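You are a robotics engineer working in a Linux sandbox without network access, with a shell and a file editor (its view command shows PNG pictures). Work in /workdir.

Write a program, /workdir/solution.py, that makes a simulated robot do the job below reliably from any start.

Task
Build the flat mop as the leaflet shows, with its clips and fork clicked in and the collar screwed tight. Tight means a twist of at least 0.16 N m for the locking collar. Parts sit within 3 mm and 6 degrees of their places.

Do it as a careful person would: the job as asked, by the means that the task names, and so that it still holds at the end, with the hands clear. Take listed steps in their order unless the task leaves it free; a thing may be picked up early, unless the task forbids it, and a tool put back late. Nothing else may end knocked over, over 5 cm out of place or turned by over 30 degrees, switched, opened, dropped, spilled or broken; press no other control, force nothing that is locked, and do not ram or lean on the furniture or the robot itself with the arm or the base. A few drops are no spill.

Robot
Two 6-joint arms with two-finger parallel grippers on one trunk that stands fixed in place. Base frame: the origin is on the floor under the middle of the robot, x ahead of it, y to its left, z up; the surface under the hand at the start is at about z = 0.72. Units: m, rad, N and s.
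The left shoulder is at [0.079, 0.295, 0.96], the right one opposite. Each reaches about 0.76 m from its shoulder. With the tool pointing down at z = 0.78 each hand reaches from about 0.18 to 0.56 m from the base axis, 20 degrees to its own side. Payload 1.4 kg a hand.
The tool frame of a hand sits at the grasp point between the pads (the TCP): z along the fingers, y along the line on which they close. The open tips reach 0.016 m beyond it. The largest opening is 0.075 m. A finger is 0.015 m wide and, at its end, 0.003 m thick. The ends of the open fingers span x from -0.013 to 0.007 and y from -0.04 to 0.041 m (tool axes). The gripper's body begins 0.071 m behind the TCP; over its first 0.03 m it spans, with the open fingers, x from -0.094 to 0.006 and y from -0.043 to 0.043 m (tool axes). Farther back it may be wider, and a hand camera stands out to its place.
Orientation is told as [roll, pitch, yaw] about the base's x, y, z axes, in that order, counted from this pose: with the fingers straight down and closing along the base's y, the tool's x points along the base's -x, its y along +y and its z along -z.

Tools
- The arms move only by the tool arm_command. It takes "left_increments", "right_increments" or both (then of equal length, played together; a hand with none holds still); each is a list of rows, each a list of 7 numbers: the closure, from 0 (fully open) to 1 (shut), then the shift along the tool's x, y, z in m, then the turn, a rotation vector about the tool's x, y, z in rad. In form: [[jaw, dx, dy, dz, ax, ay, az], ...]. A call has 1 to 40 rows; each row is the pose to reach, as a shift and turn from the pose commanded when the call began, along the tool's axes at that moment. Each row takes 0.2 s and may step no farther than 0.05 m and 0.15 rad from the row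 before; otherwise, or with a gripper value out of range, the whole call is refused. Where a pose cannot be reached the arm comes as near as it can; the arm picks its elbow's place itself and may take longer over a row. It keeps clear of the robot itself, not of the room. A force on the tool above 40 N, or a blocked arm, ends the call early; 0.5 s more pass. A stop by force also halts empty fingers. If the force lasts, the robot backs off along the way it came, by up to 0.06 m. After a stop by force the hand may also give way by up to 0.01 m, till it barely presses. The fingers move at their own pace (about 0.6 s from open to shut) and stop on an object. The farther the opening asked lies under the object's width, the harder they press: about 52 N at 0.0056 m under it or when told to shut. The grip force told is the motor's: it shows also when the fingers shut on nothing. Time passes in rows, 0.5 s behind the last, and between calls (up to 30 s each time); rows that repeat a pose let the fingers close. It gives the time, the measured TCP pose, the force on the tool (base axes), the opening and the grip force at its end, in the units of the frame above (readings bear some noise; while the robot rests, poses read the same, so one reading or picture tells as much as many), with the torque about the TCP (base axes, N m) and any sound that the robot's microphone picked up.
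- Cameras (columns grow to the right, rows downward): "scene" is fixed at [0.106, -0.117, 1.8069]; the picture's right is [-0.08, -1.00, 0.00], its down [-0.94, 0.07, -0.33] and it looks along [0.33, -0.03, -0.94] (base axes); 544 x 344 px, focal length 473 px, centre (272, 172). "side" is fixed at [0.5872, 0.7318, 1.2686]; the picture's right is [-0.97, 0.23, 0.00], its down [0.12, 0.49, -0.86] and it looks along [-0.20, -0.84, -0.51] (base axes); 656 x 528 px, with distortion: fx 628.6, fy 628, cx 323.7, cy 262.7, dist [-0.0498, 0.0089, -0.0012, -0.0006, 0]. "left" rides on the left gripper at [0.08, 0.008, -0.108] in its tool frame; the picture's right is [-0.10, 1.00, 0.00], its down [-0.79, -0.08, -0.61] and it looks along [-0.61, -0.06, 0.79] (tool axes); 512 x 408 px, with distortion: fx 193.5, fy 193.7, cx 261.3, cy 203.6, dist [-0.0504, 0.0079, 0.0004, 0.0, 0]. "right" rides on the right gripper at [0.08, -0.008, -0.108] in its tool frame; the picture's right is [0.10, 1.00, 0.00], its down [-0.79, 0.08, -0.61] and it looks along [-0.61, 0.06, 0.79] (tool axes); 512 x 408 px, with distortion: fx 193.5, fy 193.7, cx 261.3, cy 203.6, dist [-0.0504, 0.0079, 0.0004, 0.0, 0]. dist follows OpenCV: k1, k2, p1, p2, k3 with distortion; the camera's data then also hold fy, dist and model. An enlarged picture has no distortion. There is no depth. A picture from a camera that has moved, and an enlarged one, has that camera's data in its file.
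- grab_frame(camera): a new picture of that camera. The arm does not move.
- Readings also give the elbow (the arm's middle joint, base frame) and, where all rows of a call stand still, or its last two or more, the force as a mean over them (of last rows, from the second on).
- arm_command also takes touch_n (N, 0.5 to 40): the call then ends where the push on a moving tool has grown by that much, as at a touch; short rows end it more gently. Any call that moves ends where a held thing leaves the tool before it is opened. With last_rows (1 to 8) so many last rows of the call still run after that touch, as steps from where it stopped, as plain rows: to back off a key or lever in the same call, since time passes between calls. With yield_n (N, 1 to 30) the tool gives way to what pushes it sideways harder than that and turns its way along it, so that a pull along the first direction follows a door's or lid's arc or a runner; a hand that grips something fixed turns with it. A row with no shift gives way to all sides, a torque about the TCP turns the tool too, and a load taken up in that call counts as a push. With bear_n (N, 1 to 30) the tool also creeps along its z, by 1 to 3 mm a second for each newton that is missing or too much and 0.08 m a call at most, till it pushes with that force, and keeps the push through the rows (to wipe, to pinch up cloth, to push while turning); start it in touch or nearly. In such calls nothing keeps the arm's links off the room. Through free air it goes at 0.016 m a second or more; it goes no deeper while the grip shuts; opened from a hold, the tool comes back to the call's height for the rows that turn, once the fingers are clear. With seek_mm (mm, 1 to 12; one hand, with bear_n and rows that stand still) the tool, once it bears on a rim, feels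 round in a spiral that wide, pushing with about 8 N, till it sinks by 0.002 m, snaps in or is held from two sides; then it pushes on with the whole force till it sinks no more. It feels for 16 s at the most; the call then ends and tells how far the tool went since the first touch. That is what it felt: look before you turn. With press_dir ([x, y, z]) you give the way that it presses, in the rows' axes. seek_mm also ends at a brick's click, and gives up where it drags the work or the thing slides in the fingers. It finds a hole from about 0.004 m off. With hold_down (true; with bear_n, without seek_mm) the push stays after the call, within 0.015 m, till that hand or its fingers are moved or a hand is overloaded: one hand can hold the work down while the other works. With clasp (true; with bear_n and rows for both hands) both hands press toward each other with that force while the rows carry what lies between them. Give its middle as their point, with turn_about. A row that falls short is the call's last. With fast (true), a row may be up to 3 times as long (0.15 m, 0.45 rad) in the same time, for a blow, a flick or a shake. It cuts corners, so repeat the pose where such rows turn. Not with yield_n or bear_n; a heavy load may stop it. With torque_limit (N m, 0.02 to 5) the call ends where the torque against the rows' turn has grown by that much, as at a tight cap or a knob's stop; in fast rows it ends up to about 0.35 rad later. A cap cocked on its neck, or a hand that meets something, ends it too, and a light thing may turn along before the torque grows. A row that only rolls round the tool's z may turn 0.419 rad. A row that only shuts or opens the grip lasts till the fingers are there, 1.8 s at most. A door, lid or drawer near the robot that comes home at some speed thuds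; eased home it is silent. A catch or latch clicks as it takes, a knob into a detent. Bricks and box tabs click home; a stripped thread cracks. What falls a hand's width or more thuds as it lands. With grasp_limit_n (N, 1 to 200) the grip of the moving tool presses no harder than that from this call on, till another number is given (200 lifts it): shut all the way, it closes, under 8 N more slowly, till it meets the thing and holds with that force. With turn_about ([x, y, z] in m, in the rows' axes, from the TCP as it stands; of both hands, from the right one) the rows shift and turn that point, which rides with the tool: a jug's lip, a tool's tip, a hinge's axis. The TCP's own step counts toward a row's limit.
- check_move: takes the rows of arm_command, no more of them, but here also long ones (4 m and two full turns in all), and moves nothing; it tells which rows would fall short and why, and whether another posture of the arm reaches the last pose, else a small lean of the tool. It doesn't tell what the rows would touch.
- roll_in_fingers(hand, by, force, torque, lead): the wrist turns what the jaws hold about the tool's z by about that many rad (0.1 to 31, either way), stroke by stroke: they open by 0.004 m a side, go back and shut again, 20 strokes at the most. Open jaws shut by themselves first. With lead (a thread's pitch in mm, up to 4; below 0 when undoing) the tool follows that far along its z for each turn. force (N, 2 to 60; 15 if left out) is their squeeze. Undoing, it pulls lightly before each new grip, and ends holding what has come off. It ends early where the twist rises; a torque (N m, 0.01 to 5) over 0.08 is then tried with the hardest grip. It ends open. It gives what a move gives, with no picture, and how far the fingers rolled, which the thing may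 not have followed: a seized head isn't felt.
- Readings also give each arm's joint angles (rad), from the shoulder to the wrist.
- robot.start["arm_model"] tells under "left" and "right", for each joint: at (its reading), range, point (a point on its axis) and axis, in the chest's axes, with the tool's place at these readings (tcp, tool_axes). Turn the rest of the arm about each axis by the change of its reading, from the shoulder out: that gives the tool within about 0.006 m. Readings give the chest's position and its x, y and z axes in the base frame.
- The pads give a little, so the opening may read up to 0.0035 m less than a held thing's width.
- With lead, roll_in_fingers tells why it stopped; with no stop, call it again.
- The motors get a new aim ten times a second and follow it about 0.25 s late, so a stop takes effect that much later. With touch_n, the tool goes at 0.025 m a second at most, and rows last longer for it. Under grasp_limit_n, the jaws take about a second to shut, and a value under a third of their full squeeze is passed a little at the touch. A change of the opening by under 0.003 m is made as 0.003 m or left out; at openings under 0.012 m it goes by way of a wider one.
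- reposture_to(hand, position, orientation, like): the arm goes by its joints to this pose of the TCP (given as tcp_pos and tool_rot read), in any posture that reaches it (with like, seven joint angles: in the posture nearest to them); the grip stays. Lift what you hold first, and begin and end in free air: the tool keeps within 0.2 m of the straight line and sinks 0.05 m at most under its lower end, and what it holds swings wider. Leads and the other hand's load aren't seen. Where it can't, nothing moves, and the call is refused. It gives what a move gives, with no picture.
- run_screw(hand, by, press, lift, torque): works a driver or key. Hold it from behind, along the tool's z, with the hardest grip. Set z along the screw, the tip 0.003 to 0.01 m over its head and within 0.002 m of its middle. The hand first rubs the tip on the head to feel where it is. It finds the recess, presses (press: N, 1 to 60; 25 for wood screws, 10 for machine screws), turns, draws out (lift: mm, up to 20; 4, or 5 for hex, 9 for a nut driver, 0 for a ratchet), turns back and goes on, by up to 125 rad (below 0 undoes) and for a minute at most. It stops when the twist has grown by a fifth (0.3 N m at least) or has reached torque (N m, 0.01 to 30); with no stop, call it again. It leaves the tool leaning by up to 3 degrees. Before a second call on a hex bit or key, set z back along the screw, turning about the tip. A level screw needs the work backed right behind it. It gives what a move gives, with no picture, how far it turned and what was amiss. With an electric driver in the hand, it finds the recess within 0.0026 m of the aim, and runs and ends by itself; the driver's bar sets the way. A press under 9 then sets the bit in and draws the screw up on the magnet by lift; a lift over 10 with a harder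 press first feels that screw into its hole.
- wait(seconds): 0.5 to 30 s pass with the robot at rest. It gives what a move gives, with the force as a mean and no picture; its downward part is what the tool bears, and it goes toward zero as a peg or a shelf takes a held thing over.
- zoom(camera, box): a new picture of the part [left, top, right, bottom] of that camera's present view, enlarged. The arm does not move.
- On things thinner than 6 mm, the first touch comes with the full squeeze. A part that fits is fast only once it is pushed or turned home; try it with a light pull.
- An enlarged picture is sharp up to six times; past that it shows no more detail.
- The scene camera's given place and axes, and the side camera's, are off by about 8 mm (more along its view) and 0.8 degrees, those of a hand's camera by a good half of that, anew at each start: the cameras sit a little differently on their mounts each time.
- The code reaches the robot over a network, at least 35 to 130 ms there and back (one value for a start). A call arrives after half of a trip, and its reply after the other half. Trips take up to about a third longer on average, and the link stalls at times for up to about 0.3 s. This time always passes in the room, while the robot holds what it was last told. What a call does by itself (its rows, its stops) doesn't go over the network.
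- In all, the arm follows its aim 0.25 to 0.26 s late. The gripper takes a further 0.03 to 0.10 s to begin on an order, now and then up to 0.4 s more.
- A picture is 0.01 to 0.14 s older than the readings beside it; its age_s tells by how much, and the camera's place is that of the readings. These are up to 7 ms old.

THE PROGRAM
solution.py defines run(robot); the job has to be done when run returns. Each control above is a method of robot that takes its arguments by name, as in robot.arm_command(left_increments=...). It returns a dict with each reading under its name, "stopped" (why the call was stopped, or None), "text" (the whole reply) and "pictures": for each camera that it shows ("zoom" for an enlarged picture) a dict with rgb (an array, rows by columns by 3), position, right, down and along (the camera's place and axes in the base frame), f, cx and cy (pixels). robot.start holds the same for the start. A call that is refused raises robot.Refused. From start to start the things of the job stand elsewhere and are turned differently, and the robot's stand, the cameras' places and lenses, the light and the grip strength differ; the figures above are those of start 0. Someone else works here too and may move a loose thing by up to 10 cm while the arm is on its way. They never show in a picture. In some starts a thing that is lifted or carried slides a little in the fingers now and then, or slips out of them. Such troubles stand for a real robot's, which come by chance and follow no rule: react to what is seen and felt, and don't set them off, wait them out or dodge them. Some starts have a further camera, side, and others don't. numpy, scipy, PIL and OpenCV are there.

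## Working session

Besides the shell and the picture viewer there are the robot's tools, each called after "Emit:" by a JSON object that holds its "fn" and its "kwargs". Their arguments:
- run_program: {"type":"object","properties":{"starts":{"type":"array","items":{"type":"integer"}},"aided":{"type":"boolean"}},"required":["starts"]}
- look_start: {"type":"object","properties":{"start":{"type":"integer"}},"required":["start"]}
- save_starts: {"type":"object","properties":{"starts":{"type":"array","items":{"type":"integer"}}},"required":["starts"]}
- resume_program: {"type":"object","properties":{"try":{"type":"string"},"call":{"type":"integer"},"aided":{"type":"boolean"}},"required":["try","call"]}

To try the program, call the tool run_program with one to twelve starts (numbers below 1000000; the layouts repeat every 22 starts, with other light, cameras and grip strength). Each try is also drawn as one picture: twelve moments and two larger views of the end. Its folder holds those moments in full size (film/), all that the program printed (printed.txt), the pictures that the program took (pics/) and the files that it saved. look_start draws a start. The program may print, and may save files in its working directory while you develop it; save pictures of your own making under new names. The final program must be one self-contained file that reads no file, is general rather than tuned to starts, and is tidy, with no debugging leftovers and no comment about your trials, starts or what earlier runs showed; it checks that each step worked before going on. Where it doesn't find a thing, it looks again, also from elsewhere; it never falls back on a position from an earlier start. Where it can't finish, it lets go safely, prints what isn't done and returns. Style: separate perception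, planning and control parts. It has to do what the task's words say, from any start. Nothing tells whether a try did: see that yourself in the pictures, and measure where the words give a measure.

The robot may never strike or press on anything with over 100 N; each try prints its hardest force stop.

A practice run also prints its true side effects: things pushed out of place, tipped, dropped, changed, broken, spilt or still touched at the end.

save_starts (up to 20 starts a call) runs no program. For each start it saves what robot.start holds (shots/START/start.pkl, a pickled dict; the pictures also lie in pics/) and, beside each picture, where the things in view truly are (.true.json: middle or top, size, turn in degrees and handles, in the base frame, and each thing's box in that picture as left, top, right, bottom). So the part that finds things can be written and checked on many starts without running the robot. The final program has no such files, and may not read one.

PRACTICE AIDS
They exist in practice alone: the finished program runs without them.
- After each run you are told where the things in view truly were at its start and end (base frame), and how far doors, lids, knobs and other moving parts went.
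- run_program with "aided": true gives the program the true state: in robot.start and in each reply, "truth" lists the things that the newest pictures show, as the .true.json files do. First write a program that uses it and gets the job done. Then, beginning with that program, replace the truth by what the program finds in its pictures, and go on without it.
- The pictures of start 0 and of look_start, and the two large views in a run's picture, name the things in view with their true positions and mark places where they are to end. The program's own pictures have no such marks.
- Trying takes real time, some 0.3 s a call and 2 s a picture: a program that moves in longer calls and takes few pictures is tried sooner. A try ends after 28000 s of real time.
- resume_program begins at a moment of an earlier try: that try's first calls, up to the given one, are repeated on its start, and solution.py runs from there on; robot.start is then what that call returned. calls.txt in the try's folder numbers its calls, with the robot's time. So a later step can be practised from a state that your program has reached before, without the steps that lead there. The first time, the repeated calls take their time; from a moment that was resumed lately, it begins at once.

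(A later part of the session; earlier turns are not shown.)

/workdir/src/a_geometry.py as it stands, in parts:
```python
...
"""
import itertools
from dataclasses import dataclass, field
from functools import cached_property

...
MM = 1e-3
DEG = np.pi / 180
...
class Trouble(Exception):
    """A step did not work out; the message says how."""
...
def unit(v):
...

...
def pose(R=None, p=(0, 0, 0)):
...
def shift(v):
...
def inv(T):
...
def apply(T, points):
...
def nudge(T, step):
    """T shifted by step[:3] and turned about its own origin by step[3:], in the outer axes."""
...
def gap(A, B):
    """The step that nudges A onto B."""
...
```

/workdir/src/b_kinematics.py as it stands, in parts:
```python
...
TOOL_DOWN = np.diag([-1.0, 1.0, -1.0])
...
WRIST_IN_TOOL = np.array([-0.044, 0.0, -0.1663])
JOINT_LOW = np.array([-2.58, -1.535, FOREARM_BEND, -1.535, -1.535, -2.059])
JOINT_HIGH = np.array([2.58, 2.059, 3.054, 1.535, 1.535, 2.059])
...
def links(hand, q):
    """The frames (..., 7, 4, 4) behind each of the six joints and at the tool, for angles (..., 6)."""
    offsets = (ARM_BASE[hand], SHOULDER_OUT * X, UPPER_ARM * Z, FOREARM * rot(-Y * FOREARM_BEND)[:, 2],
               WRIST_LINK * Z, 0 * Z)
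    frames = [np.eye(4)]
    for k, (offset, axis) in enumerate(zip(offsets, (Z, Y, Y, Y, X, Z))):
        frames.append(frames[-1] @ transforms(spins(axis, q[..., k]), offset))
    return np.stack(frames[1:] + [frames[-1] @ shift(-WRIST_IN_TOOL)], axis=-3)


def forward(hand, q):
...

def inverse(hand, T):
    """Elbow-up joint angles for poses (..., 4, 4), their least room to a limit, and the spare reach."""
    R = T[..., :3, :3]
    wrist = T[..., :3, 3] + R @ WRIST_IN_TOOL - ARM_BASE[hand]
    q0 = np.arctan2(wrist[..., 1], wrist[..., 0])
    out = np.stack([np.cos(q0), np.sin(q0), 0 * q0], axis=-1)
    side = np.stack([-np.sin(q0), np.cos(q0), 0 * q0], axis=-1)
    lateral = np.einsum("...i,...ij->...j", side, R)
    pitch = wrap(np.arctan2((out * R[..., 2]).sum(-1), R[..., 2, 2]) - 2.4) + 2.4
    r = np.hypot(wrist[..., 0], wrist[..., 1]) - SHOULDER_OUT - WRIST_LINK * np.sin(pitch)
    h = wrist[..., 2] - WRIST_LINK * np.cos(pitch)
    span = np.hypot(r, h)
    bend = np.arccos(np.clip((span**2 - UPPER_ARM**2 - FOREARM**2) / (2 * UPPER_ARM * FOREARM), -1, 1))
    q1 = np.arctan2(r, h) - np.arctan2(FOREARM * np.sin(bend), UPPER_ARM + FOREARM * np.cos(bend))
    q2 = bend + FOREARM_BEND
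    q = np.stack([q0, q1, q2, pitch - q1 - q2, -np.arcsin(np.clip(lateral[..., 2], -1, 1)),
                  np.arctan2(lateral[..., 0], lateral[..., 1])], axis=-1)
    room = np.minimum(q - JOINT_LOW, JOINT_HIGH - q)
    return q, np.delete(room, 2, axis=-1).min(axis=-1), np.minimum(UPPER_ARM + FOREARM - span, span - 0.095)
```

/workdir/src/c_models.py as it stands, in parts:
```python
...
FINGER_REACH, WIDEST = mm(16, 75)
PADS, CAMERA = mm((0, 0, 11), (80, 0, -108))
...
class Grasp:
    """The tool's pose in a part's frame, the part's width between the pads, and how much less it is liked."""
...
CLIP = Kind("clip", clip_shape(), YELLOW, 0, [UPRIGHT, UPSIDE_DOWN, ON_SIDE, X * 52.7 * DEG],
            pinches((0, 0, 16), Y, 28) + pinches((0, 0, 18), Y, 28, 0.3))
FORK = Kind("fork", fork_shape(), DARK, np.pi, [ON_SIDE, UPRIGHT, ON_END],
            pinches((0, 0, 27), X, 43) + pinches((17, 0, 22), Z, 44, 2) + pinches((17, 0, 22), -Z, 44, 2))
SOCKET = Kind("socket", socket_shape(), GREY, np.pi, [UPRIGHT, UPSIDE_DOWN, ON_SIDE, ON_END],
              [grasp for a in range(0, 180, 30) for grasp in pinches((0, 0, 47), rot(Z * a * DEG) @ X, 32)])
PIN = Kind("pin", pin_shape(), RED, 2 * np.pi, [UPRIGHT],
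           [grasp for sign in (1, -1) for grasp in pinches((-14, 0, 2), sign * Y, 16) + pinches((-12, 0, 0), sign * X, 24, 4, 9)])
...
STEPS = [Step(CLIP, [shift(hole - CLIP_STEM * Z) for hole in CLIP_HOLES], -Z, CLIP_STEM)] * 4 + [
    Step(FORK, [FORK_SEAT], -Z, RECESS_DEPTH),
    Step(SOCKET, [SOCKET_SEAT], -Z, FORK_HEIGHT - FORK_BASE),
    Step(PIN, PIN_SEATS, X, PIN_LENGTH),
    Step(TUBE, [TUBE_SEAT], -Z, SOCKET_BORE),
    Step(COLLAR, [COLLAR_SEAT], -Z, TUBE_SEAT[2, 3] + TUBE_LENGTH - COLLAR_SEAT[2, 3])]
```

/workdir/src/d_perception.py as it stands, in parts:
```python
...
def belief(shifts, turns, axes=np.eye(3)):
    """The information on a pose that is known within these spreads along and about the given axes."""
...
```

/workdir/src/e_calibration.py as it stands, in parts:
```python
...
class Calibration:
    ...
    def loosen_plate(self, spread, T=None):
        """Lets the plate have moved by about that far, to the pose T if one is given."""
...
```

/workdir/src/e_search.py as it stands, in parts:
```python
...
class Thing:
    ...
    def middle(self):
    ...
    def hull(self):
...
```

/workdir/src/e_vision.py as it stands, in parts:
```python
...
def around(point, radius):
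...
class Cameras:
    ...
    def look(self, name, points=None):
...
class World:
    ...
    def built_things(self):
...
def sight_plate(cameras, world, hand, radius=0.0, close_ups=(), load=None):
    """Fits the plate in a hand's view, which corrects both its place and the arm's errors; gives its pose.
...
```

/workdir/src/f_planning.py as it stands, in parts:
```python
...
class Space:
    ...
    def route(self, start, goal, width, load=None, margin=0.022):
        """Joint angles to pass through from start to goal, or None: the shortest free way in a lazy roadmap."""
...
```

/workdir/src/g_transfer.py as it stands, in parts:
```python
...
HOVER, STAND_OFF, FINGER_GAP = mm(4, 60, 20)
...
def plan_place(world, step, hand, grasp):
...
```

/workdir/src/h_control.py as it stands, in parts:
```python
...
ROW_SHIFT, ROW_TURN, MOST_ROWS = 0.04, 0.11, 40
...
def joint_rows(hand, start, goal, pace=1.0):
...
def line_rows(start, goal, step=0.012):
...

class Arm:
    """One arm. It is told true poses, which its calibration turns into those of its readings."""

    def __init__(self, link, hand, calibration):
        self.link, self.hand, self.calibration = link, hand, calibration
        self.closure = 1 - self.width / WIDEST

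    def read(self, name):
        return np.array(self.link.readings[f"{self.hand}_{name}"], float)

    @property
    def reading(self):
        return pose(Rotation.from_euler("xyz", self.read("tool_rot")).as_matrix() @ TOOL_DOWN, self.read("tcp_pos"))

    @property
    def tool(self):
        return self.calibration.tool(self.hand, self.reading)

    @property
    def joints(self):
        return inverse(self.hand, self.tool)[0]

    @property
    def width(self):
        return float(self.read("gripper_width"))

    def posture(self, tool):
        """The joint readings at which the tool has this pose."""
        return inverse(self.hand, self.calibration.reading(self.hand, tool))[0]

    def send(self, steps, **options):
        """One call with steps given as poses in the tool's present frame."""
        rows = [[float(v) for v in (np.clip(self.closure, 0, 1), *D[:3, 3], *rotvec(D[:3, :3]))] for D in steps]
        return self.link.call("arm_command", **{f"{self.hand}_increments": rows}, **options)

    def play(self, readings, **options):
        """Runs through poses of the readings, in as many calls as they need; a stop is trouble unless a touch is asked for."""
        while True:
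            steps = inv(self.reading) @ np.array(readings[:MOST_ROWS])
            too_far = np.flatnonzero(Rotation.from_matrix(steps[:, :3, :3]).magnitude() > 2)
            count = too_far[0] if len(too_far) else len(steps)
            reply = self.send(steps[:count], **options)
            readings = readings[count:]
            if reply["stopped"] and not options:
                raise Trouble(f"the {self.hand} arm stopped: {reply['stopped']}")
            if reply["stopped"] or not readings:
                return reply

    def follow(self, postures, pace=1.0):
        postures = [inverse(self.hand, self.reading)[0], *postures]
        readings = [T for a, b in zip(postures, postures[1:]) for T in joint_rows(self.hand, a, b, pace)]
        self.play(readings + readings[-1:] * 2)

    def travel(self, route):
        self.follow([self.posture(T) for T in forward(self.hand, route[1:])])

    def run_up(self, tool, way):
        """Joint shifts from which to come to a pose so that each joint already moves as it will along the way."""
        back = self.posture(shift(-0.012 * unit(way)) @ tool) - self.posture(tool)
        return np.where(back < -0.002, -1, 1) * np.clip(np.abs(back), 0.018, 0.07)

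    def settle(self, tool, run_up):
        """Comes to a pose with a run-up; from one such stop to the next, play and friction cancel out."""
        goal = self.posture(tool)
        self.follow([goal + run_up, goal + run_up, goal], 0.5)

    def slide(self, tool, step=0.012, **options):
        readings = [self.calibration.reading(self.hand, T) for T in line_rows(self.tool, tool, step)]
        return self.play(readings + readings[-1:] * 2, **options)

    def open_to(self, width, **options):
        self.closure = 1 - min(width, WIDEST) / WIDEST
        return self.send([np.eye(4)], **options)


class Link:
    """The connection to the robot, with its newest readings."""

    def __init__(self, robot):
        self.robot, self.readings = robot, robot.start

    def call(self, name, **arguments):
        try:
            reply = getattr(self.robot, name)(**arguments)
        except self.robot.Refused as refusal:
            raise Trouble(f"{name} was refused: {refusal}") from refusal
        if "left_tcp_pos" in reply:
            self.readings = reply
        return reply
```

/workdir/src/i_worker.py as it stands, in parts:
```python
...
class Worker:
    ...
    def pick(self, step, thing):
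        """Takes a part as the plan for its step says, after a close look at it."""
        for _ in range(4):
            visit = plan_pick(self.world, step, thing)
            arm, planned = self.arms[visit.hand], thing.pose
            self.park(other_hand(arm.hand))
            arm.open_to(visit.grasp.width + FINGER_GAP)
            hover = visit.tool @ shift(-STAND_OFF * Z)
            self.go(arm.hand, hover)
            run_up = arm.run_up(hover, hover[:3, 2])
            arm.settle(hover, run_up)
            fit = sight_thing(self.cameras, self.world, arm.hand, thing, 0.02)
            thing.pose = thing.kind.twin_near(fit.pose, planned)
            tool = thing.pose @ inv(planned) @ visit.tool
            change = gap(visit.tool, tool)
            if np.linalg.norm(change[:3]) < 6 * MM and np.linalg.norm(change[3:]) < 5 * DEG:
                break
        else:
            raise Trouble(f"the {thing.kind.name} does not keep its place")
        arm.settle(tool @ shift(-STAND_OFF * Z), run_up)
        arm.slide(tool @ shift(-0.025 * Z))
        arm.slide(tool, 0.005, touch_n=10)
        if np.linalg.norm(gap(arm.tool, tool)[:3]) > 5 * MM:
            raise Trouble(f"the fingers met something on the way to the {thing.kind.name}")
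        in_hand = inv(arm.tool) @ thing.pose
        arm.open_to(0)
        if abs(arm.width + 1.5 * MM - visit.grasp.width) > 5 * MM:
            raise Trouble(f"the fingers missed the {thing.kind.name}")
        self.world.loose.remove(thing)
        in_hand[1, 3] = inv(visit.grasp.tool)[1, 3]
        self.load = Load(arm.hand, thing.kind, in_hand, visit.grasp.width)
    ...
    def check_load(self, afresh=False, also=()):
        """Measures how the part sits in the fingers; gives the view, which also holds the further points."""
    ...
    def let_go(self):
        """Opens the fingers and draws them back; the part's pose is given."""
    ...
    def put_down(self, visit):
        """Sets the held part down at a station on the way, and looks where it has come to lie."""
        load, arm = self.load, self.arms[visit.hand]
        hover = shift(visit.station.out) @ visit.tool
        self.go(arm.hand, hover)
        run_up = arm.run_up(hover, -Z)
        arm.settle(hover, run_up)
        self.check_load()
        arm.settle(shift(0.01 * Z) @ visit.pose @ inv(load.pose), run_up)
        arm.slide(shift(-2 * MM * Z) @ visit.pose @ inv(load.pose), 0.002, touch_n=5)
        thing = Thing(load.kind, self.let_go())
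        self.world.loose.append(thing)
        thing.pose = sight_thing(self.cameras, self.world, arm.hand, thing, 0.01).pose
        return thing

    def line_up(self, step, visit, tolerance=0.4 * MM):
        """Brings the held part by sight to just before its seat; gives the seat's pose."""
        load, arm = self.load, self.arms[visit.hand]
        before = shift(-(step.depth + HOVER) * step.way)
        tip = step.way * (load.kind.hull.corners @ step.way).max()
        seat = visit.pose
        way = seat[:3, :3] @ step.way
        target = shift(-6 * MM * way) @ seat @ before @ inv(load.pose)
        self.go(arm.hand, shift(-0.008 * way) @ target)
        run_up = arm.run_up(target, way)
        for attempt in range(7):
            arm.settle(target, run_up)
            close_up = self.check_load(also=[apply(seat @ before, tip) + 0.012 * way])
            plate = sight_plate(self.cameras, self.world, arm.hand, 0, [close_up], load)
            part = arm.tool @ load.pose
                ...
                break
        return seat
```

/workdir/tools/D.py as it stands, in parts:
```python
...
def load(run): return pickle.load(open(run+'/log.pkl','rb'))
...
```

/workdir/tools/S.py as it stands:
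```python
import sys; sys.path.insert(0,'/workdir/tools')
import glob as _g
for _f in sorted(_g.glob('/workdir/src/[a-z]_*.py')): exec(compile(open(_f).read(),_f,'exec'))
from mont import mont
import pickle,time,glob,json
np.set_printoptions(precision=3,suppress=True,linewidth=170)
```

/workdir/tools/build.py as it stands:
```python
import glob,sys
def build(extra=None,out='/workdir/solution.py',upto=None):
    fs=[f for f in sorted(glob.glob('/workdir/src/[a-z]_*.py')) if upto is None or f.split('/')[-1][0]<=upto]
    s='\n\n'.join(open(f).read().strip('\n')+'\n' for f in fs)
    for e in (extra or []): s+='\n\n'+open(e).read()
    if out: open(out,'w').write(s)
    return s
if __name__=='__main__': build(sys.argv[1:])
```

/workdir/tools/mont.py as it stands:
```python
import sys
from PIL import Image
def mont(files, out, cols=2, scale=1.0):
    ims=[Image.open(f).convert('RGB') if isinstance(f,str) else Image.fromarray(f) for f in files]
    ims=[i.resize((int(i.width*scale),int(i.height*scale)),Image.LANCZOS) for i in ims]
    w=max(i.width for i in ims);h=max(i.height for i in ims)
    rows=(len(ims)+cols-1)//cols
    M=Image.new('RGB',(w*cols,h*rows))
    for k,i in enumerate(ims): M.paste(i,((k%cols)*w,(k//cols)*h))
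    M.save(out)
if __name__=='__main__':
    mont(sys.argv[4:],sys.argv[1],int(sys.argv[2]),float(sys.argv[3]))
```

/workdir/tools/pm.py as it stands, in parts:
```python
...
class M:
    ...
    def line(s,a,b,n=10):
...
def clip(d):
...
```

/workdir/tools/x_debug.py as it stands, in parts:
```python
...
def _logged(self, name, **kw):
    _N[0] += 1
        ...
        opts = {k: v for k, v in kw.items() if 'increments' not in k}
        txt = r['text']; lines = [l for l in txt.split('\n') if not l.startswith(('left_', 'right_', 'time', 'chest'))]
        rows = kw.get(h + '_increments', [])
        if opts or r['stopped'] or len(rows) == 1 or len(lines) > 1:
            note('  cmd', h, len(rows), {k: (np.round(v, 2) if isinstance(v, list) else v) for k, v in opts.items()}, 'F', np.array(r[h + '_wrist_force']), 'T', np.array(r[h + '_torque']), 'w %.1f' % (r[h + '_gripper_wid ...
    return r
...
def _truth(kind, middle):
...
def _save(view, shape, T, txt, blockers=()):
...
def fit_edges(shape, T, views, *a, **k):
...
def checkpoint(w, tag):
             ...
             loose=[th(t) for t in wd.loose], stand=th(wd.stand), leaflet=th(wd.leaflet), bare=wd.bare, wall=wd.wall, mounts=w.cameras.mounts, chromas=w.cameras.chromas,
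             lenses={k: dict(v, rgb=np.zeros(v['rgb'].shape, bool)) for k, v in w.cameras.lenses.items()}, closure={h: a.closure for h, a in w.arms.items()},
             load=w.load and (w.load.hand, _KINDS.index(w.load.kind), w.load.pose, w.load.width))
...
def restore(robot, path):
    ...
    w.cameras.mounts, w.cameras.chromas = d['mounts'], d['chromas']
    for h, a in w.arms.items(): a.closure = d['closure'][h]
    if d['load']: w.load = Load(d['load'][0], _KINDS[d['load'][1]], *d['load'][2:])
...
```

```bash
cd /workdir && cut -c1-330 runs/013*/log.txt | grep -v "cmd "
```

```text
[52 1s] left a [ 1. -1. -1.  1.  1.  1.] [ 1.82  0.26 -8.83  4.77  5.15  7.49  1.96 -0.9   1.6 ] sd [0.7  2.63 2.66 2.28 1.51 2.44 0.23 0.14 0.41]
[58 1s] left b [ 1. -1. -1.  1.  1.  1.] [  2.2    2.3  -11.94   7.92   6.74   8.37   2.    -1.02   1.62] sd [0.92 1.55 2.56 3.17 2.15 3.85 0.25 0.28 0.48]
[64 1s] left c [ 1. -1. -1.  1.  1.  1.] [ 1.11  1.66 -8.97  5.37  5.75  7.28  1.52 -1.06  1.21] sd [1.5  2.27 3.08 2.26 2.39 2.3  0.51 0.24 0.55]
[70 1s] left d [ 1. -1. -1.  1.  1.  1.] [ 1.45  2.84 -9.9   5.31  6.58  6.62  1.66 -1.19  0.99] sd [0.95 2.66 2.27 2.51 2.23 3.54 0.35 0.17 0.62]
[71 1s] after wait [  2.87   0.63 -10.72   7.46   9.11  10.87]
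[72 1s] 0.050 [0.4 1.3 0.8] [-0.05  0.02 -0.03] [  1.5   -2.25 -48.18] [-0.33 -0.01 -0.34] None
[73 1s] 0.060 [ 0.4 -0.2  0.7] [-0.01  0.04  0.04] [  1.    -2.15 -59.38] [-0.31  0.04 -0.34] None
[74 1s] 0.070 [-0.4  1.6  3.3] [0.   0.   0.03] [  0.8   -2.05 -64.78] [-0.31  0.04 -0.34] None
[75 1s] 0.080 [-2.4  1.2  8.8] [-0.04 -0.01  0.  ] [  0.9   -1.95 -65.58] [-0.25  0.14 -0.29] None
[76 1s] 0.090 [-3.3  1.9 15. ] [-0.08 -0.11  0.02] [  1.    -1.95 -65.98] [-0.11  0.52 -0.23] None
[77 1s] 0.100 [-4.4  2.4 22.2] [-0.11 -0.15 -0.03] [  1.    -2.05 -66.48] [ 0.08  0.74 -0.28] None
[78 1s] 0.110 [-2.6  1.  26. ] [-0.12 -0.17  0.02] [  1.2   -2.05 -66.88] [ 0.41  1.34 -0.23] None
[79 1s] 0.090 [ 1.2 -1.  15.6] [-0.04 -0.01 -0.01] [  1.1   -2.05 -65.58] [ 0.25  1.04 -0.28] None
[80 1s] 0.070 [ 2.4 -1.1  4.1] [-0.02  0.02  0.02] [  1.2   -1.65 -64.68] [-0.11  0.39 -0.29] None
[81 1s] 0.050 [ 0.6  0.  -0.4] [-0.05  0.    0.  ] [ -1.2   -0.45 -54.18] [-0.    0.59 -0.23] None
[82 1s] 0 [ 0.2  0.7 -1.5] [-0.05 -0.05  0.03] [-1.3  -0.05 -4.58] [ 0.03  0.64 -0.34] None
[83 1s] time: 168.9
left_tcp_pos: [0.3583, 0.1481, 0.7366]
left_tool_rot: [-0.003, 0.005, -0.504]
left_wrist_force: [0.3, 0.0, 0.3]
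left_torque: [0.01, 0.04, 0.0]
left_gripper_width: 0.0
left_gripper_force: 35.6
left_joint angles: [0.473, 0.75, 0.0, 1.836, 0.562, 1.567, -0.031]
left_elbow: [0.2382, 0.209, 1.1531]
right_tcp_pos: [0.235, -0.246, 1.0202]
right_tool_rot: [-0.011, -0.623, 0.285]
right_wrist_force: [-0.4, 0.5, -0.2]
right_torque: [0.04, -0.01, -0.01]
right_gripper_width: 0.075
right_gripper_force: 0.1
right_joint angles: [0.321, -0.74, 0.0, 2.203, 1.058, 1.602, 0.03]
right_elbow: [-0.0898, -0.35, 1.1549]
left joints allow a turn about the tool's z of: [2.094, -2.094]
chest position: [0.0001, 0.0001, 0.9599]
chest axes: [[1.0, 0.0, 0.0], [0.0, 1.0, 0.0], [0.0, 0.0, 1.0]]
stopped in row 16 (left hand): the force on the tool changed by as much as was asked; the commanded pose now lies on the row's line, as far along as the tool got [  0.5   -1.95 -64.08]
[84 1s] per_force: 0.0
right_joint angles: [0.321, -0.74, 0.0, 2.203, 1.058, 1.602, 0.03]
right_elbow: [-0.0898, -0.35, 1.1549]
left joints allow a turn about the tool's z of: [2.094, -2.094]
chest position: [-0.0001, 0.0, 0.9599]
chest axes: [[1.0, 0.0, 0.0002], [0.0, 1.0, 0.0001], [-0.0002, -0.0001, 1.0]] [-2.   1.6 15. ] [  1.4   -2.35 -65.68]
[85 1s] wait [-2.1  1.7 15. ] [  1.4   -2.35 -65.68]
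[86 1s] up [-2.1   0.95 26.12]
[95 1s] right a [ 1. -1. -1.  1.  1.  1.] [-0.17 -2.17 -2.86  5.41 -0.36  1.36  0.21  0.1   1.05] sd [0.87 1.1  1.54 2.59 0.47 2.44 0.36 0.33 0.36]
[101 1s] right b [ 1. -1. -1.  1.  1.  1.] [ 1.66 -2.   -1.74  4.07  2.43  5.96 -0.03  0.39  0.79] sd [2.36 2.44 3.19 4.08 4.33 2.05 0.21 0.22 0.4 ]
[107 1s] right c [ 1. -1. -1.  1.  1.  1.] [ 0.69 -3.    1.47  0.27  1.75  3.02 -0.22  0.03  0.55] sd [1.18 2.3  1.73 2.04 1.54 2.51 0.59 0.18 0.7 ]
[113 1s] right d [ 1. -1. -1.  1.  1.  1.] [ 0.72 -4.39  0.36  2.57  2.07  3.05 -0.08  0.01  1.11] sd [2.6  0.9  1.76 2.87 4.77 2.36 0.28 0.18 0.21]
[114 1s] after wait [ 1.88 -4.62  0.41  1.44  5.35  6.5 ]
[115 1s] 0.050 [-0.4  0.3  1.3] [-0.03  0.04 -0.04] [  0.38  -0.87 -49.18] [-0.12 -0.16 -0.35] None
[116 1s] 0.060 [-1.  -0.3  1.3] [-0.01  0.03 -0.01] [ -0.22  -0.57 -59.68] [-0.15 -0.05 -0.35] None
[117 1s] 0.070 [-1.3 -0.1  5.1] [-0.02  0.01 -0.02] [  0.18  -0.37 -66.08] [-0.15 -0.05 -0.35] None
[118 1s] 0.080 [-5.6  0.3 17.6] [-0.07  0.11 -0.04] [  0.18  -0.57 -66.58] [-0.12 -0.16 -0.35] None
[119 1s] 0.090 [-10.6  -1.9  31.4] [-0.04  0.    0.02] [  0.18  -0.47 -67.18] [-0.17  0.01 -0.35] None
[120 1s] 0.100 [-0.9  0.   2. ] [-0.03  0.07 -0.02] [ -1.32  -0.57 -65.78] [-0.18  0.6  -0.4 ] stopped in row 4 (right hand): the force on the tool passed its limit at 44 N (the readings are from after the stop); the commanded pose is now the measured one
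[121 1s] 0.110 [-4.9 -0.6 18. ] [-0.04  0.02  0.01] [  1.28  -0.07 -66.68] [-0.05 -0.02 -0.42] None
[122 1s] 0.090 [ 1.5  0.4 -1.4] [ 0.    0.   -0.01] [ -1.42  -0.77 -61.88] [-0.15  0.49 -0.4 ] None
[123 1s] 0.070 [-0.3 -0.5  0. ] [-0.01 -0.04 -0.01] [ -3.32  -1.17 -42.48] [-0.23  0.77 -0.4 ] None
[124 1s] 0.050 [-0.2  0.2 -1.1] [-0.01 -0.06  0.01] [ -2.82  -0.77 -23.08] [-0.23  0.77 -0.4 ] None
[125 1s] 0 [-0.1  0.2 -1.7] [0.01 0.01 0.01] [-2.12 -1.27 26.62] [-0.23  0.77 -0.4 ] None
[126 1s] time: 294.9
left_tcp_pos: [0.2362, 0.2463, 1.0249]
left_tool_rot: [0.026, -0.649, -0.345]
left_wrist_force: [-0.1, -1.3, -0.3]
left_mean force: [-0.24, 0.12, -0.16]
left_torque: [-0.01, 0.0, 0.0]
left_gripper_width: 0.0
left_gripper_force: 36.5
left_joint angles: [0.305, -0.757, 0.0, 2.199, 1.051, 1.573, -0.033]
left_elbow: [-0.094, 0.3479, 1.1519]
right_tcp_pos: [0.3804, -0.25, 0.7412]
right_tool_rot: [0.0, -0.392, 0.293]
right_wrist_force: [1.0, 0.5, 1.0]
right_mean force: [-0.28, 0.23, 1.47]
right_torque: [0.01, 0.04, -0.04]
right_gripper_width: 0.0
right_gripper_force: 0.1
right_joint angles: [0.145, 0.475, 0.0, 2.353, -0.075, 1.515, -0.138]
right_elbow: [0.1989, -0.2799, 1.1949]
right joints allow a turn about the tool's z of: [2.269, -1.92]
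chest position: [-0.0001, 0.0, 0.9599]
chest axes: [[1.0, 0.0, 0.0], [0.0, 1.0, 0.0], [0.0, 0.0, 1.0]]
stops so far: 1, the hardest at 44 N [ -0.02  -0.37 -59.18]
[127 1s] , 0.511, 0.0, 2.328, -0.061, 1.515, -0.136]
right_elbow: [0.2072, -0.278, 1.19]
right joints allow a turn about the tool's z of: [2.269, -1.92]
chest position: [-0.0004, 0.0001, 0.9599]
chest axes: [[1.0, 0.0, 0.0003], [0.0, 1.0, -0.0001], [-0.0003, 0.0001, 1.0]]
stops so far: 1, the hardest at 44 N [-6.5 -1.8 16.1] [ -0.22   0.03 -66.28]
[128 1s] wait [-7.1 -1.8 16.2] [ -0.12   0.03 -66.28]
[129 1s] up [ 1.68  0.23 39.52]
[129 1s] END
```

```bash
cd /workdir && cat > /tmp/k1.py <<'E'
from D import *
d=pickle.load(open('/workdir/runs/013_start0/stiff.pkl','rb'))
def jac(h,q):
    F=links(h,q); ax=np.array([F[k,:3,:3]@a for k,a in enumerate((Z,Y,Y,Y,X,Z))]); return np.c_[np.cross(ax,F[6,:3,3]-F[:6,:3,3]),ax]
for i,(h,aim,rd,F,T) in enumerate(d):
    if i>15: break
    q=inverse(h,rd)[0]; tau=-jac(h,q)@np.r_[F,T]; dq=inverse(h,aim)[0]-q
    print(h,'tau',tau,'dq',(dq*1000).round(1),'k',(tau/dq).round(0))
E
tools/py /tmp/k1.py
```

```text
left tau [-0.42   0.209  0.025 -0.086  0.17  -0.088] dq [ 2.   0.2  9.9 -7.3 -5.1 -4. ] k [-215.  892.    2.   12.  -33.   22.]
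left tau [-0.041  0.287  0.251  0.046 -0.026  0.04 ] dq [ 2.3 -2.   7.9 -4.  -5.1 -3.7] k [ -18. -141.   32.  -11.    5.  -11.]
left tau [-0.447  0.797 -0.005 -0.404  0.209 -0.022] dq [  2.3  11.1   7.5 -16.8  -5.1  -3.7] k [-191.   72.   -1.   24.  -41.    6.]
left tau [ 0.006  2.197  0.094 -1.005 -0.03   0.007] dq [  1.9  34.8  11.1 -46.1  -5.   -3.1] k [ 3. 63.  8. 22.  6. -2.]
left tau [-0.086  4.005  0.556 -1.464  0.018  0.02 ] dq [  1.3  56.4  19.9 -83.5  -5.8  -2.7] k [-65.  71.  28.  18.  -3.  -7.]
left tau [-0.018  6.051  1.046 -2.059  0.008 -0.025] dq [   2.2   80.1   24.4 -116.6   -4.6   -2.8] k [-8. 76. 43. 18. -2.  9.]
left tau [ 0.076  7.78   2.462 -1.751 -0.061  0.041] dq [   2.    98.8   37.2 -160.1   -4.2   -2. ] k [ 38.  79.  66.  11.  14. -20.]
left tau [ 0.126  5.289  2.727 -0.362 -0.077  0.006] dq [   2.1   48.6   34.9 -101.7   -4.4   -2.8] k [ 59. 109.  78.   4.  18.  -2.]
left tau [-0.055  1.875  1.643  0.439 -0.006  0.012] dq [  0.9   5.5  17.5 -28.2  -4.8  -4.1] k [-61. 341.  94. -16.   1.  -3.]
left tau [-0.09   0.012  0.188  0.169  0.    -0.013] dq [  0.9 -15.5   5.2   1.2  -4.7  -3.1] k [-100.   -1.   36.  146.   -0.    4.]
left tau [-0.268 -0.424 -0.23   0.103  0.095 -0.002] dq [  0.3 -14.7   1.1   3.5  -4.6  -5.7] k [-802.   29. -217.   30.  -21.    0.]
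right tau [-0.076  0.278  0.049 -0.059  0.026 -0.048] dq [ 1.2  3.4 -1.2  0.4 -4.2 -3.7] k [ -64.   81.  -40. -144.   -6.   13.]
right tau [ 0.056  0.138 -0.262 -0.209 -0.029 -0.009] dq [-0.3  2.2 -1.9  0.4 -5.  -4.9] k [-211.   64.  140. -493.    6.    2.]
right tau [-0.013  1.246  0.3   -0.055  0.006 -0.024] dq [ -0.7  15.1   0.7 -15.1  -5.2  -5.3] k [ 18.  82. 459.   4.  -1.   4.]
right tau [-0.335  3.995  0.491 -0.496  0.177 -0.105] dq [  0.1  53.3  -1.  -49.6  -4.6  -4.7] k [-3502.    75.  -496.    10.   -39.    22.]
right tau [ 0.06   7.113  0.621 -0.93   0.016 -0.018] dq [ -0.5  90.1   1.1 -91.5  -5.2  -5. ] k [-123.   79.  590.   10.   -3.    4.]
```

```bash
cd /workdir && python - <<'E'
p='src/b_kinematics.py'; s=open(p).read()
s=s.replace('''zip(offsets, (Z, Y, Y, Y, X, Z))''','''zip(offsets, JOINT_AXES)''').replace('JOINT_LOW = np','JOINT_AXES = np.array([Z, Y, Y, Y, X, Z])\nJOINT_STIFFNESS = np.array([80.0, 80, 80, 12, 12, 12])\nJOINT_LOW = np',1)
s=s.replace('''def inverse(''','''def give(hand, q, point, force, torque=0 * Z):
    """By how much the joints' aims must lead them for the hand to exert this force at a point, and this torque."""
    frames = links(hand, q)[:6]
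    axes = (frames[:, :3, :3] @ JOINT_AXES[..., None])[..., 0]
    return (axes * (np.cross(point - frames[:, :3, 3], force) + torque)).sum(axis=1) / JOINT_STIFFNESS


def inverse(''')
open(p,'w').write(s)

p='src/h_control.py'; s=open(p).read()
a=s.index('class Arm:'); b=s.index('class Link:')
s=s[:a]+'''class Arm:
    """One soft arm. It is told true poses, which its calibration turns into those of its readings.

    Its aim is the pose last commanded; the sounds heard during its calls are kept.
    """

    def __init__(self, link, hand, calibration):
        self.link, self.hand, self.calibration = link, hand, calibration
        self.closure, self.aim, self.heard = 1 - self.width / WIDEST, self.reading, []

    def read(self, name):
        return np.array(self.link.readings[f"{self.hand}_{name}"], float)

    @property
    def reading(self):
        return pose(Rotation.from_euler("xyz", self.read("tool_rot")).as_matrix() @ TOOL_DOWN, self.read("tcp_pos"))

    @property
    def tool(self):
        return self.calibration.tool(self.hand, self.reading)

    @property
    def joints(self):
        return inverse(self.hand, self.tool)[0]

    @property
    def width(self):
        return float(self.read("gripper_width"))

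    @property
    def push(self):
        """The force that the tool exerts."""
        return -self.read("wrist_force")

    def posture(self, tool=None):
        """The joint readings, now or when the tool has this pose."""
        return inverse(self.hand, self.reading if tool is None else self.calibration.reading(self.hand, tool))[0]

    def play(self, aims, **options):
        """Runs through the aims in as many calls as they need. A stop is trouble, unless the options ask for one."""
        while len(aims):
            steps = inv(self.aim) @ np.array(aims[:MOST_ROWS])
            turns = Rotation.from_matrix(steps[:, :3, :3]).as_rotvec()
            count = np.argmax(np.r_[np.linalg.norm(turns, axis=1), np.inf] > 2)
            rows = np.c_[np.full(len(steps), np.clip(self.closure, 0, 1)), steps[:, :3, 3], turns][:count]
            reply = self.link.call("arm_command", **{f"{self.hand}_increments": rows.tolist()}, **options)
            self.heard += re.findall(r"heard: (.*)", reply["text"])
            self.aim, aims = aims[count - 1], aims[count:]
            if reply["stopped"] or "out of reach" in reply["text"]:
                self.aim = self.reading
            if reply["stopped"] and "as much as was asked" not in reply["stopped"]:
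                raise Trouble(f"the {self.hand} arm {reply['stopped']}")
            if reply["stopped"]:
                return False
        return True

    def follow(self, postures, pace=1.0):
        postures = [inverse(self.hand, self.aim)[0], *postures]
        aims = [T for a, b in zip(postures, postures[1:]) for T in joint_rows(self.hand, a, b, pace)]
        self.play(aims + aims[-1:] * 2)

    def travel(self, route):
        self.follow([self.posture(T) for T in forward(self.hand, route[1:])])

    def slide(self, tool, step=0.012, **options):
        """Goes straight to a pose, keeping the lead that the aim has now; tells whether no touch ended it."""
        lead = gap(self.reading, self.aim)
        aims = [nudge(self.calibration.reading(self.hand, T), lead) for T in line_rows(self.tool, tool, step)]
        return self.play(aims + aims[-1:] * 2, **options)

    def exert(self, force, point, torque=0 * Z, anchor=None):
        """Leans on what the hand touches so as to exert about this force at a point; no force lets it rest."""
        q = self.posture(anchor)
        self.follow([q + give(self.hand, q, point, force, torque)], 0.2)

    def relax(self):
        self.follow([self.posture()], 0.4)

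    def open_to(self, width, **options):
        self.closure = 1 - min(width, WIDEST) / WIDEST
        self.play([self.aim], **options)


class Approach:
    """Stops of an arm near one pose, each with a run-up in which every joint moves as it will along the way.

    So play and friction act alike at each stop, and what the aim must lead by is learnt from the earlier ones.
    """

    def __init__(self, arm, tool, way):
        back = arm.posture(shift(-0.012 * unit(way)) @ tool) - arm.posture(tool)
        self.arm, self.way, self.leads = arm, unit(way), []
        self.run_up = np.where(back < -0.002, -1, 1) * np.clip(np.abs(back), 0.018, 0.07)

    def settle(self, tool, tolerance=np.inf, point=PADS):
        """Comes to the pose, again and again till a point of the tool is that near its line."""
        arm, goal = self.arm, self.arm.posture(tool)
        for attempt in range(6):
            aim = goal + (np.mean(self.leads[-4:], axis=0) if self.leads else 0)
            arm.follow([aim + self.run_up, aim + self.run_up, aim], 0.5)
            self.leads.append(aim - arm.posture())
            miss = apply(arm.tool, point) - apply(tool, point)
            note("   settle", miss * 1000)
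            if np.hypot(np.linalg.norm(np.cross(miss, self.way)), miss @ self.way / 4) < tolerance * (1 + attempt / 4):
                break


'''+s[b:]
open(p,'w').write(s)
p='src/a_geometry.py'; s=open(p).read()
s=s.replace('import itertools\n','import itertools\nimport re\n')
open(p,'w').write(s)

p='src/i_worker.py'; s=open(p).read()
s=s.replace('''            run_up = arm.run_up(hover, hover[:3, 2])
            arm.settle(hover, run_up)
            fit''','''            approach = Approach(arm, hover, hover[:3, 2])
            approach.settle(hover)
            fit''')
s=s.replace('''            if np.linalg.norm(change[:3]) < 6 * MM and np.linalg.norm(change[3:]) < 5 * DEG:''','''            if np.linalg.norm(change[:3]) < 10 * MM and np.linalg.norm(change[3:]) < 6 * DEG:''')
s=s.replace('''        arm.settle(tool @ shift(-STAND_OFF * Z), run_up)
        arm.slide(tool @ shift(-0.025 * Z))
        arm.slide(tool, 0.005, touch_n=10)
''','''        approach.settle(tool @ shift(-STAND_OFF * Z), 1 * MM)
        arm.slide(tool, 0.005, touch_n=8)
        note("pick miss", gap(tool, arm.tool)[:3] * 1000)
''')
s=s.replace('''        run_up = arm.run_up(hover, -Z)
        arm.settle(hover, run_up)
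        self.check_load()
        arm.settle(shift(0.01 * Z) @ visit.pose @ inv(load.pose), run_up)
        arm.slide(shift(-2 * MM * Z) @ visit.pose @ inv(load.pose), 0.002, touch_n=5)
''','''        self.check_load()
        tool = visit.pose @ inv(load.pose)
        Approach(arm, tool, -Z).settle(shift(0.01 * Z) @ tool, 2 * MM)
        arm.slide(shift(-3 * MM * Z) @ tool, 0.002)
        note("down", gap(tool, arm.tool)[:3] * 1000, arm.push)
        arm.relax()
''')
s=s.replace('''        run_up = arm.run_up(target, way)
        for attempt in range(7):
            arm.settle(target, run_up)
''','''        approach = Approach(arm, target, way)
        for attempt in range(5):
            approach.settle(target, 0.3 * MM if attempt else np.inf, apply(load.pose, tip))
''')
s=s.replace('''                break
        return seat
''','''                break
        return seat, approach
''')
open(p,'w').write(s)
p='tools/x_debug.py'; s=open(p).read()
s=s.replace("if not l.startswith(('left_', 'right_', 'time', 'chest'))]","if not l.startswith(('left', 'right', 'time', 'chest'))]").replace("len(lines) > 1","lines")
open(p,'w').write(s)
E
cat > src/j_main.py <<'E'
def note(*a): pass
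def insert(worker, step, visit, probe=()):
    load, arm = worker.load, worker.arms[visit.hand]
    for off in list(probe) + [(0, 0)]:
        seat, approach = worker.line_up(step, visit)
        way = seat[:3, :3] @ step.way
        v = arm.tool[:3, 1]; u = np.cross(v, way)
        start = shift((off[0] * u + off[1] * v) * MM) @ arm.tool
        if any(off): approach.settle(start, 0.3 * MM)
        left = lambda: ((seat - arm.tool @ load.pose)[:3, 3] @ way) * 1000
        go = left() * MM + 4 * MM if not any(off) else left() * MM - step.depth + min(step.depth, 0.012 if step.kind not in (SOCKET, PIN) else 0.025) + 2 * MM
        arm.slide(shift(go * way) @ arm.tool, 0.002)
        d = (arm.tool - start)[:3, 3] * 1000
        note("IN", step.kind.name, off, 'entered', step.depth * 1000 - left(), 'left', left(), 'aside', np.array([d @ u, d @ v]), 'push', arm.push)
        if any(off):
            arm.relax(); arm.slide(shift(-0.005 * way) @ start, 0.004); worker.world.calibration.loosen_plate(2 * MM)
    arm.heard = []
    for f in {CLIP: (5, 10, 15, 20, 25, 30), FORK: (5, 10, 15, 20, 25, 30), PIN: (2, 4)}.get(step.kind, (3, 6)):
        arm.exert(f * way, apply(arm.tool, PADS))
        d = (arm.tool - start)[:3, 3] * 1000
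        note("PRESS", f, 'left', left(), 'aside', np.array([d @ u, d @ v]), 'push', arm.push, arm.heard)
        if arm.heard: break
    arm.relax()
    note("RELAX left", left(), arm.push)
    worker.let_go()
    worker.world.built.append((step.kind, visit.station.seat))
    worker.world.calibration.loosen_plate(2 * MM)
    plate = sight_plate(worker.cameras, worker.world, arm.hand)
    T = plate @ visit.station.seat
    view = worker.cameras.look(arm.hand, np.vstack([around(c, 0.01) for c in apply(T, step.kind.hull.corners)]))
    fit = fit_edges(step.kind.shape, T, [view], belief(3 * MM, 3 * DEG), 4 * MM, [s for t in worker.world.built_things()[:-1] for s in t.solids])
    _save(view, step.kind.shape, fit.pose, 'seated')
    note("SEATED", gap(T, fit.pose) * np.r_[[1000] * 3, [1 / DEG] * 3], fit.score, _truth(step.kind, apply(T, step.kind.middle)))


def do_step(worker, step, probe=()):
    thing = min((thing for thing in worker.world.loose if thing.kind is step.kind), key=lambda thing: thing.middle[0])
    for _ in range(5):
        worker.pick(step, thing)
        load = worker.load
        visit = plan_place(worker.world, step, load.hand, Grasp(inv(load.pose), load.width))
        if visit.station.seat is not None:
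            checkpoint(worker, 'holding')
            return insert(worker, step, visit, probe)
        thing = worker.put_down(visit)
E
cat > tools/x_exp.py <<'E'
@guarded
def run(robot):
    w = restore(robot, '/workdir/runs/012_start0/ck_044.pkl')
    P = [(1.5, 0), (-1.5, 0), (0, 1.5), (0, -1.5)]; Q = [(3, 0), (-3, 0), (0, 3)]
    for k, step in enumerate(STEPS[:8]):
        checkpoint(w, k); do_step(w, step, {0: P, 1: Q, 4: P, 5: P, 7: P}.get(k, ()))
    checkpoint(w, 'end')
E
python - <<'E'
p='/workdir/tools/x_debug.py'; s=open(p).read()
s=s.replace("closure={h: a.closure for h, a in w.arms.items()},","closure={h: a.closure for h, a in w.arms.items()}, aim={h: a.aim for h, a in w.arms.items()},")
s=s.replace("a.closure = d['closure'][h]","a.closure = d['closure'][h]; a.aim = d.get('aim', {}).get(h, a.aim)")
open(p,'w').write(s)
E
python tools/build.py tools/x_debug.py tools/x_exp.py
```

```text
(no output)
```

Emit:
{"fn": "resume_program", "kwargs": {"try": "012_start0", "call": 44, "aided": true}}

```text
start 0: the program ran to its end; ended at 446 s after 228 calls; force stops 0; side effects: none; picture: runs/014_start0/film.png
truly, at the start (base frame, m): mop plate middle [0.462, -0.093, 0.729], turned -89.0 degrees; handle socket middle [0.645, -0.103, 0.759], turned 95.0 degrees; pivot pin middle [0.448, 0.175, 0.728], turned 70.0 degrees; handle tube middle [0.508, -0.328, 0.834], turned -101.0 degrees; cloth clip middle [0.404, 0.083, 0.73], turned 164.0 degrees; cloth clip middle [0.634, -0.046, 0.73], turned 58.0 degrees; cloth clip middle [0.571, 0.071, 0.73], turned -161.0 degrees; cloth clip middle [0.392, 0.264, 0.73], turned -153.0 degrees; swivel fork middle [0.547, 0.167, 0.736], turned -36.0 degrees; locking collar middle [0.511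, -0.432, 0.733], turned 143.0 degrees; brown card box lid flap middle [0.533, 0.325, 0.721], turned to 0.0 degrees (shut 90.0, open 0.0); brown card box right lid wing middle [0.432, 0.421, 0.721], turned to 0.0 degrees (shut 90.0, open 0.0); handle stand middle [0.508, -0.328, 0.745], turned -101.0 degrees; brown card box lid middle [0.533, 0.424, 0.721], turned to 0.0 degrees (shut 90.0, open 0.0); brown card box right back ear middle [0.422, 0.528, 0.721], turned to 0.0 degrees (shut 90.0, open 0.0); brown card box left lid wing middle [0.634, 0.421, 0.721], turned to 0.0 degrees (shut 90.0, open 0.0)
truly, at the end (base frame, m): mop plate middle [0.461, -0.093, 0.729], turned -89.0 degrees; handle socket middle [0.645, -0.103, 0.759], turned 95.0 degrees; pivot pin middle [0.448, 0.175, 0.728], turned 70.0 degrees; handle tube middle [0.508, -0.328, 0.834], turned -101.0 degrees; cloth clip middle [0.44, -0.189, 0.739], turned -104.0 degrees; cloth clip middle [0.634, -0.046, 0.73], turned 58.0 degrees; cloth clip middle [0.571, 0.071, 0.73], turned -161.0 degrees; cloth clip middle [0.436, 0.001, 0.739], turned 68.0 degrees; swivel fork middle [0.547, 0.167, 0.736], turned -36.0 degrees; locking collar middle [0.511, -0.432, 0.733], turned 143.0 degrees; brown card box lid flap middle [0.533, 0.325, 0.721], turned to 0.0 degrees (shut 90.0, open 0.0); brown card box lid middle [0.533, 0.424, 0.721], turned to 0.0 degrees (shut 90.0, open 0.0); brown card box left lid wing middle [0.634, 0.421, 0.721], turned to 0.0 degrees (shut 90.0, open 0.0); brown card box right lid wing middle [0.432, 0.421, 0.721], turned to 0.0 degrees (shut 90.0, open 0.0); handle stand middle [0.508, -0.328, 0.745], turned -101.0 degrees; brown card box back wall middle [0.533, 0.528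, 0.721], turned to -0.0 degrees (shut 90.0, open 0.0)
truly, parts that move: brown card box lid flap turns from 90 (shut) to 0 (open) degrees: 0 at the start, 0 to 0 on the way, 0 at the end; brown card box right lid wing turns from 90 (shut) to 0 (open) degrees: 0 at the start, 0 to 0 on the way, 0 at the end; brown card box lid turns from 90 (shut) to 0 (open) degrees: 0 at the start, 0 to 0 on the way, 0 at the end; brown card box right back ear turns from 90 (shut) to 0 (open) degrees: 0 at the start, 0 to 0 on the way, 0 at the end; brown card box left lid wing turns from 90 (shut) to 0 (open) degrees: 0 at the start, 0 to 0 on the way, 0 at the end; brown card box back wall turns from 90 (shut) to 0 (open) degrees: -0 at the start, -0 to -0 on the way, -0 at the end
ended: Trouble('the fingers met something on the way to the clip')
```

```bash
cd /workdir && cut -c1-220 runs/014*/log.txt | grep -E "IN |PRESS|RELAX|SEATED|plan|CHECK|pick miss|down|Error|Trouble|File|thing"
```

```text
[44 1s] CHECKPOINT 0
[44 2s] plan l0,l0 cost 0.303 at [0.4  0.26 0.75]
[48 2s]   thing 0.92 0.97 n79 clip err [2.2 2.4 1.2] true [0.392, 0.264, 0.73] yaw -153.0 tilt 0 yaw 0.3
[50 2s] pick miss [ 0.37 -0.86  0.54]
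[53 2s] plan l1 cost 0.252 at [0.44 0.   0.76]
[53 2s] CHECKPOINT holding
[66 3s] IN clip (1.5, 0) entered 1.862 left 7.138 aside [-0.45  0.29] push [-1.2  0.7 -4.3]
[86 3s] IN clip (-1.5, 0) entered 1.009 left 7.991 aside [-0.54 -1.34] push [ 2.7 -1.4 -5.1]
[114 4s] IN clip (0, 1.5) entered 1.590 left 7.410 aside [-0.5  -0.11] push [ 0.8  0.7 -4.3]
[138 5s] IN clip (0, -1.5) entered 8.214 left 0.786 aside [-1.2   0.95] push [ 0.9 -1.3 -2. ]
[160 6s] IN clip (0, 0) entered 8.713 left 0.287 aside [0.03 0.18] push [ 0.6 -1.9 -2.4]
[161 6s] PRESS 5 left -0.122 aside [-1.23 -0.4 ] push [ 1.3 -1.6 -3.3] []
[162 6s] PRESS 10 left -1.328 aside [-1.84 -0.8 ] push [-0.2  0.1 -9.6] []
[163 6s] PRESS 15 left -3.026 aside [-2.38 -1.69] push [  0.2  -0.9 -13.6] ['snap']
[164 6s] RELAX left -0.530 [-0.8  0.5  0.2]
[168 6s] SEATED [ 0.1   0.01  1.57 -0.43  0.53  0.06] 0.460 err [ 3.4  0.3 -0.5] true [0.436, 0.001, 0.739] yaw 68.0 tilt 0
[168 6s] CHECKPOINT 1
[168 9s] plan l-7,l-7 cost 0.480 at [0.41 0.08 0.75]
[172 9s]   thing 0.95 0.97 n68 clip err [ 1.7  0.7 -0.7] true [0.404, 0.083, 0.73] yaw 164.0 tilt 0 yaw -1.6
[175 9s] pick miss [-1.3  -1.74  0.68]
[178 11s] plan l-7,r0,r0 cost 2.818 at [0.34 0.   0.75]
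[182 11s] down [-1.11 -0.04  0.78] [ 0.6 -1.7 -3.1]
[186 12s]   thing 0.94 0.97 n70 clip err [1.3 2.2 1.4] true [0.333, -0.001, 0.73] yaw -123.0 tilt 0 yaw 74.7
[186 13s] plan r0,r0 cost 0.300 at [0.33 0.   0.75]
[191 14s]   thing 0.92 0.97 n79 clip err [2.4 1.1 0.8] true [0.333, -0.001, 0.73] yaw -123.0 tilt 0 yaw 73.5
[193 14s] pick miss [ 0.58  0.31 -1.6 ]
[196 14s] plan r0 cost 0.321 at [ 0.44 -0.19  0.76]
[196 14s] CHECKPOINT holding
[212 15s] IN clip (3, 0) entered 1.825 left 7.175 aside [1.42 1.61] push [ 3.4  0.2 -5.4]
[226 15s] IN clip (-3, 0) entered 1.309 left 7.691 aside [-0.56 -0.86] push [ 1.  -0.4 -6.2]
[244 16s] IN clip (0, 3) entered 1.251 left 7.749 aside [0.   0.57] push [ 3.3  0.7 -5.7]
[256 17s] IN clip (0, 0) entered 8.934 left 0.066 aside [-0.09 -0.37] push [ 1.4 -0.6 -3. ]
[257 17s] PRESS 5 left -0.313 aside [-2.03  0.57] push [-1.  -0.3 -6.1] []
[258 17s] PRESS 10 left -1.003 aside [-2.45  1.16] push [ -1.7  -0.4 -11.1] []
[259 17s] PRESS 15 left -2.586 aside [-3.27  1.83] push [ -2.3  -0.  -15.3] ['snap']
[260 17s] RELAX left -0.651 [-0.5  1.1 -1.6]
[264 17s] SEATED [ 0.04 -0.03  0.49  0.39  0.02  0.04] 0.428 err [ 1.5  0.8 -0.5] true [0.441, -0.189, 0.74] yaw -105.0 tilt 0
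[264 17s] CHECKPOINT 2
[264 17s] plan l-18,l-18 cost 1.226 at [0.58 0.07 0.75]
[270 18s]   thing 0.95 0.97 n64 clip err [ 2.8 -0.2 -0.7] true [0.571, 0.071, 0.73] yaw -161.0 tilt 0 yaw 3.9
[272 18s] pick miss [-2.18 16.94 54.32]
  File "solution.py", line 1969, in run
  File "solution.py", line 1981, in run
  File "solution.py", line 1872, in do_step
    worker.pick(step, thing)
  File "solution.py", line 1765, in pick
    raise Trouble(f"the fingers met something on the way to the {thing.kind.name}")
<run_path>.Trouble: the fingers met something on the way to the clip
```

```bash
cd /workdir && cut -c1-200 runs/014*/log.txt | awk '/^\[(11[5-9]|1[2-3][0-9]) /' | cut -c1-90; tail -22 runs/014*/log.txt | cut -c1-420 | head -9; cd runs/014*; python ../../tools/mont.py ../../view/a.png 4 0.75 fit_168* fit_264* fit_25[3-5]*load* fit_196*
```

```text
[118 4s]    settle [-1.14 -1.18  3.77]
[119 4s]   load 0.74 0.94 n59 [ 0.05 -0.06 -0.1   0.23  0.04 -0.  ]
[120 5s]   plate 1.00 0.98 n255 err [ 2.7 -0.2  0. ] true [0.462, -0.093, 0.729] yaw -89.0
[120 5s] line 0 [1.25 2.61 9.9 ] [ 0.09 -0.13 -0.  ]
[121 5s]    settle [-0.09  0.93  0.76]
[122 5s]    settle [-0.67 -0.86 -0.98]
[123 5s]    settle [ 0.6  -0.26  0.14]
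[124 5s]    settle [ 0.16  1.13 -1.84]
[125 5s]    settle [ 0.07 -0.35  0.33]
[126 5s]   load 0.72 0.95 n58 [-0.21  0.05  0.34 -0.15 -0.1   0.  ]
[127 5s]   plate 0.98 0.98 n242 err [ 2.8 -0.2  0. ] true [0.462, -0.093, 0.729] yaw -89.0
[127 5s] line 1 [ 0.68  0.28 -0.16] [ 0.08 -0.03 -0.  ]
[128 5s]    settle [-0.01 -1.01  0.14]
[129 5s]    settle [-0.51  0.6  -1.14]
[130 5s]    settle [0.22 0.19 0.75]
[131 5s]   load 0.70 0.95 n58 [ 0.07 -0.01 -0.06 -0.15 -0.   -0.  ]
[132 5s]   plate 0.98 0.98 n242 err [ 2.8 -0.2  0. ] true [0.462, -0.093, 0.729] yaw -89.0
[132 5s] line 2 [-0.46  0.09  1.3 ] [-0.03  0.26  0.  ]
[133 5s]    settle [-0.24  0.48 -1.35]
[134 5s]    settle [ 0.54  0.64 -0.24]
[135 5s]    settle [-0.13 -0.97  1.22]
[136 5s]    settle [ 0.36 -0.77  1.53]
[137 5s]    settle [-0.31 -0.36 -0.27]
[138 5s] IN clip (0, -1.5) entered 8.214 left 0.786 aside [-1.2   0.95] push [ 0.9 -1.3 -2
[264 17s] plan l-18,l-18 cost 1.226 at [0.58 0.07 0.75]
[266 17s]   cmd left 1 {} F [-0.3 -0.3 -0.6] T [-0.03  0.01 -0.01] w 48.3 | 
[269 18s]    settle [-1.23  0.75  1.35]
[270 18s]   thing 0.95 0.97 n64 clip err [ 2.8 -0.2 -0.7] true [0.571, 0.071, 0.73] yaw -161.0 tilt 0 yaw 3.9
[271 18s]    settle [ 0.32  0.22 -0.68]
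[272 18s]   cmd left 14 {'touch_n': 8} F [ 7.6 -1.  -1.8] T [0.01 0.03 0.02] w 48.3 | stopped in row 3 (left hand): the force on the tool changed by as much as was asked; the commanded pose now lies on the row's line, as far along as the tool got
[272 18s] pick miss [-2.18 16.94 54.32]
[272 18s] Traceback (most recent call last):
  File "solution.py", line 1969, in run
```

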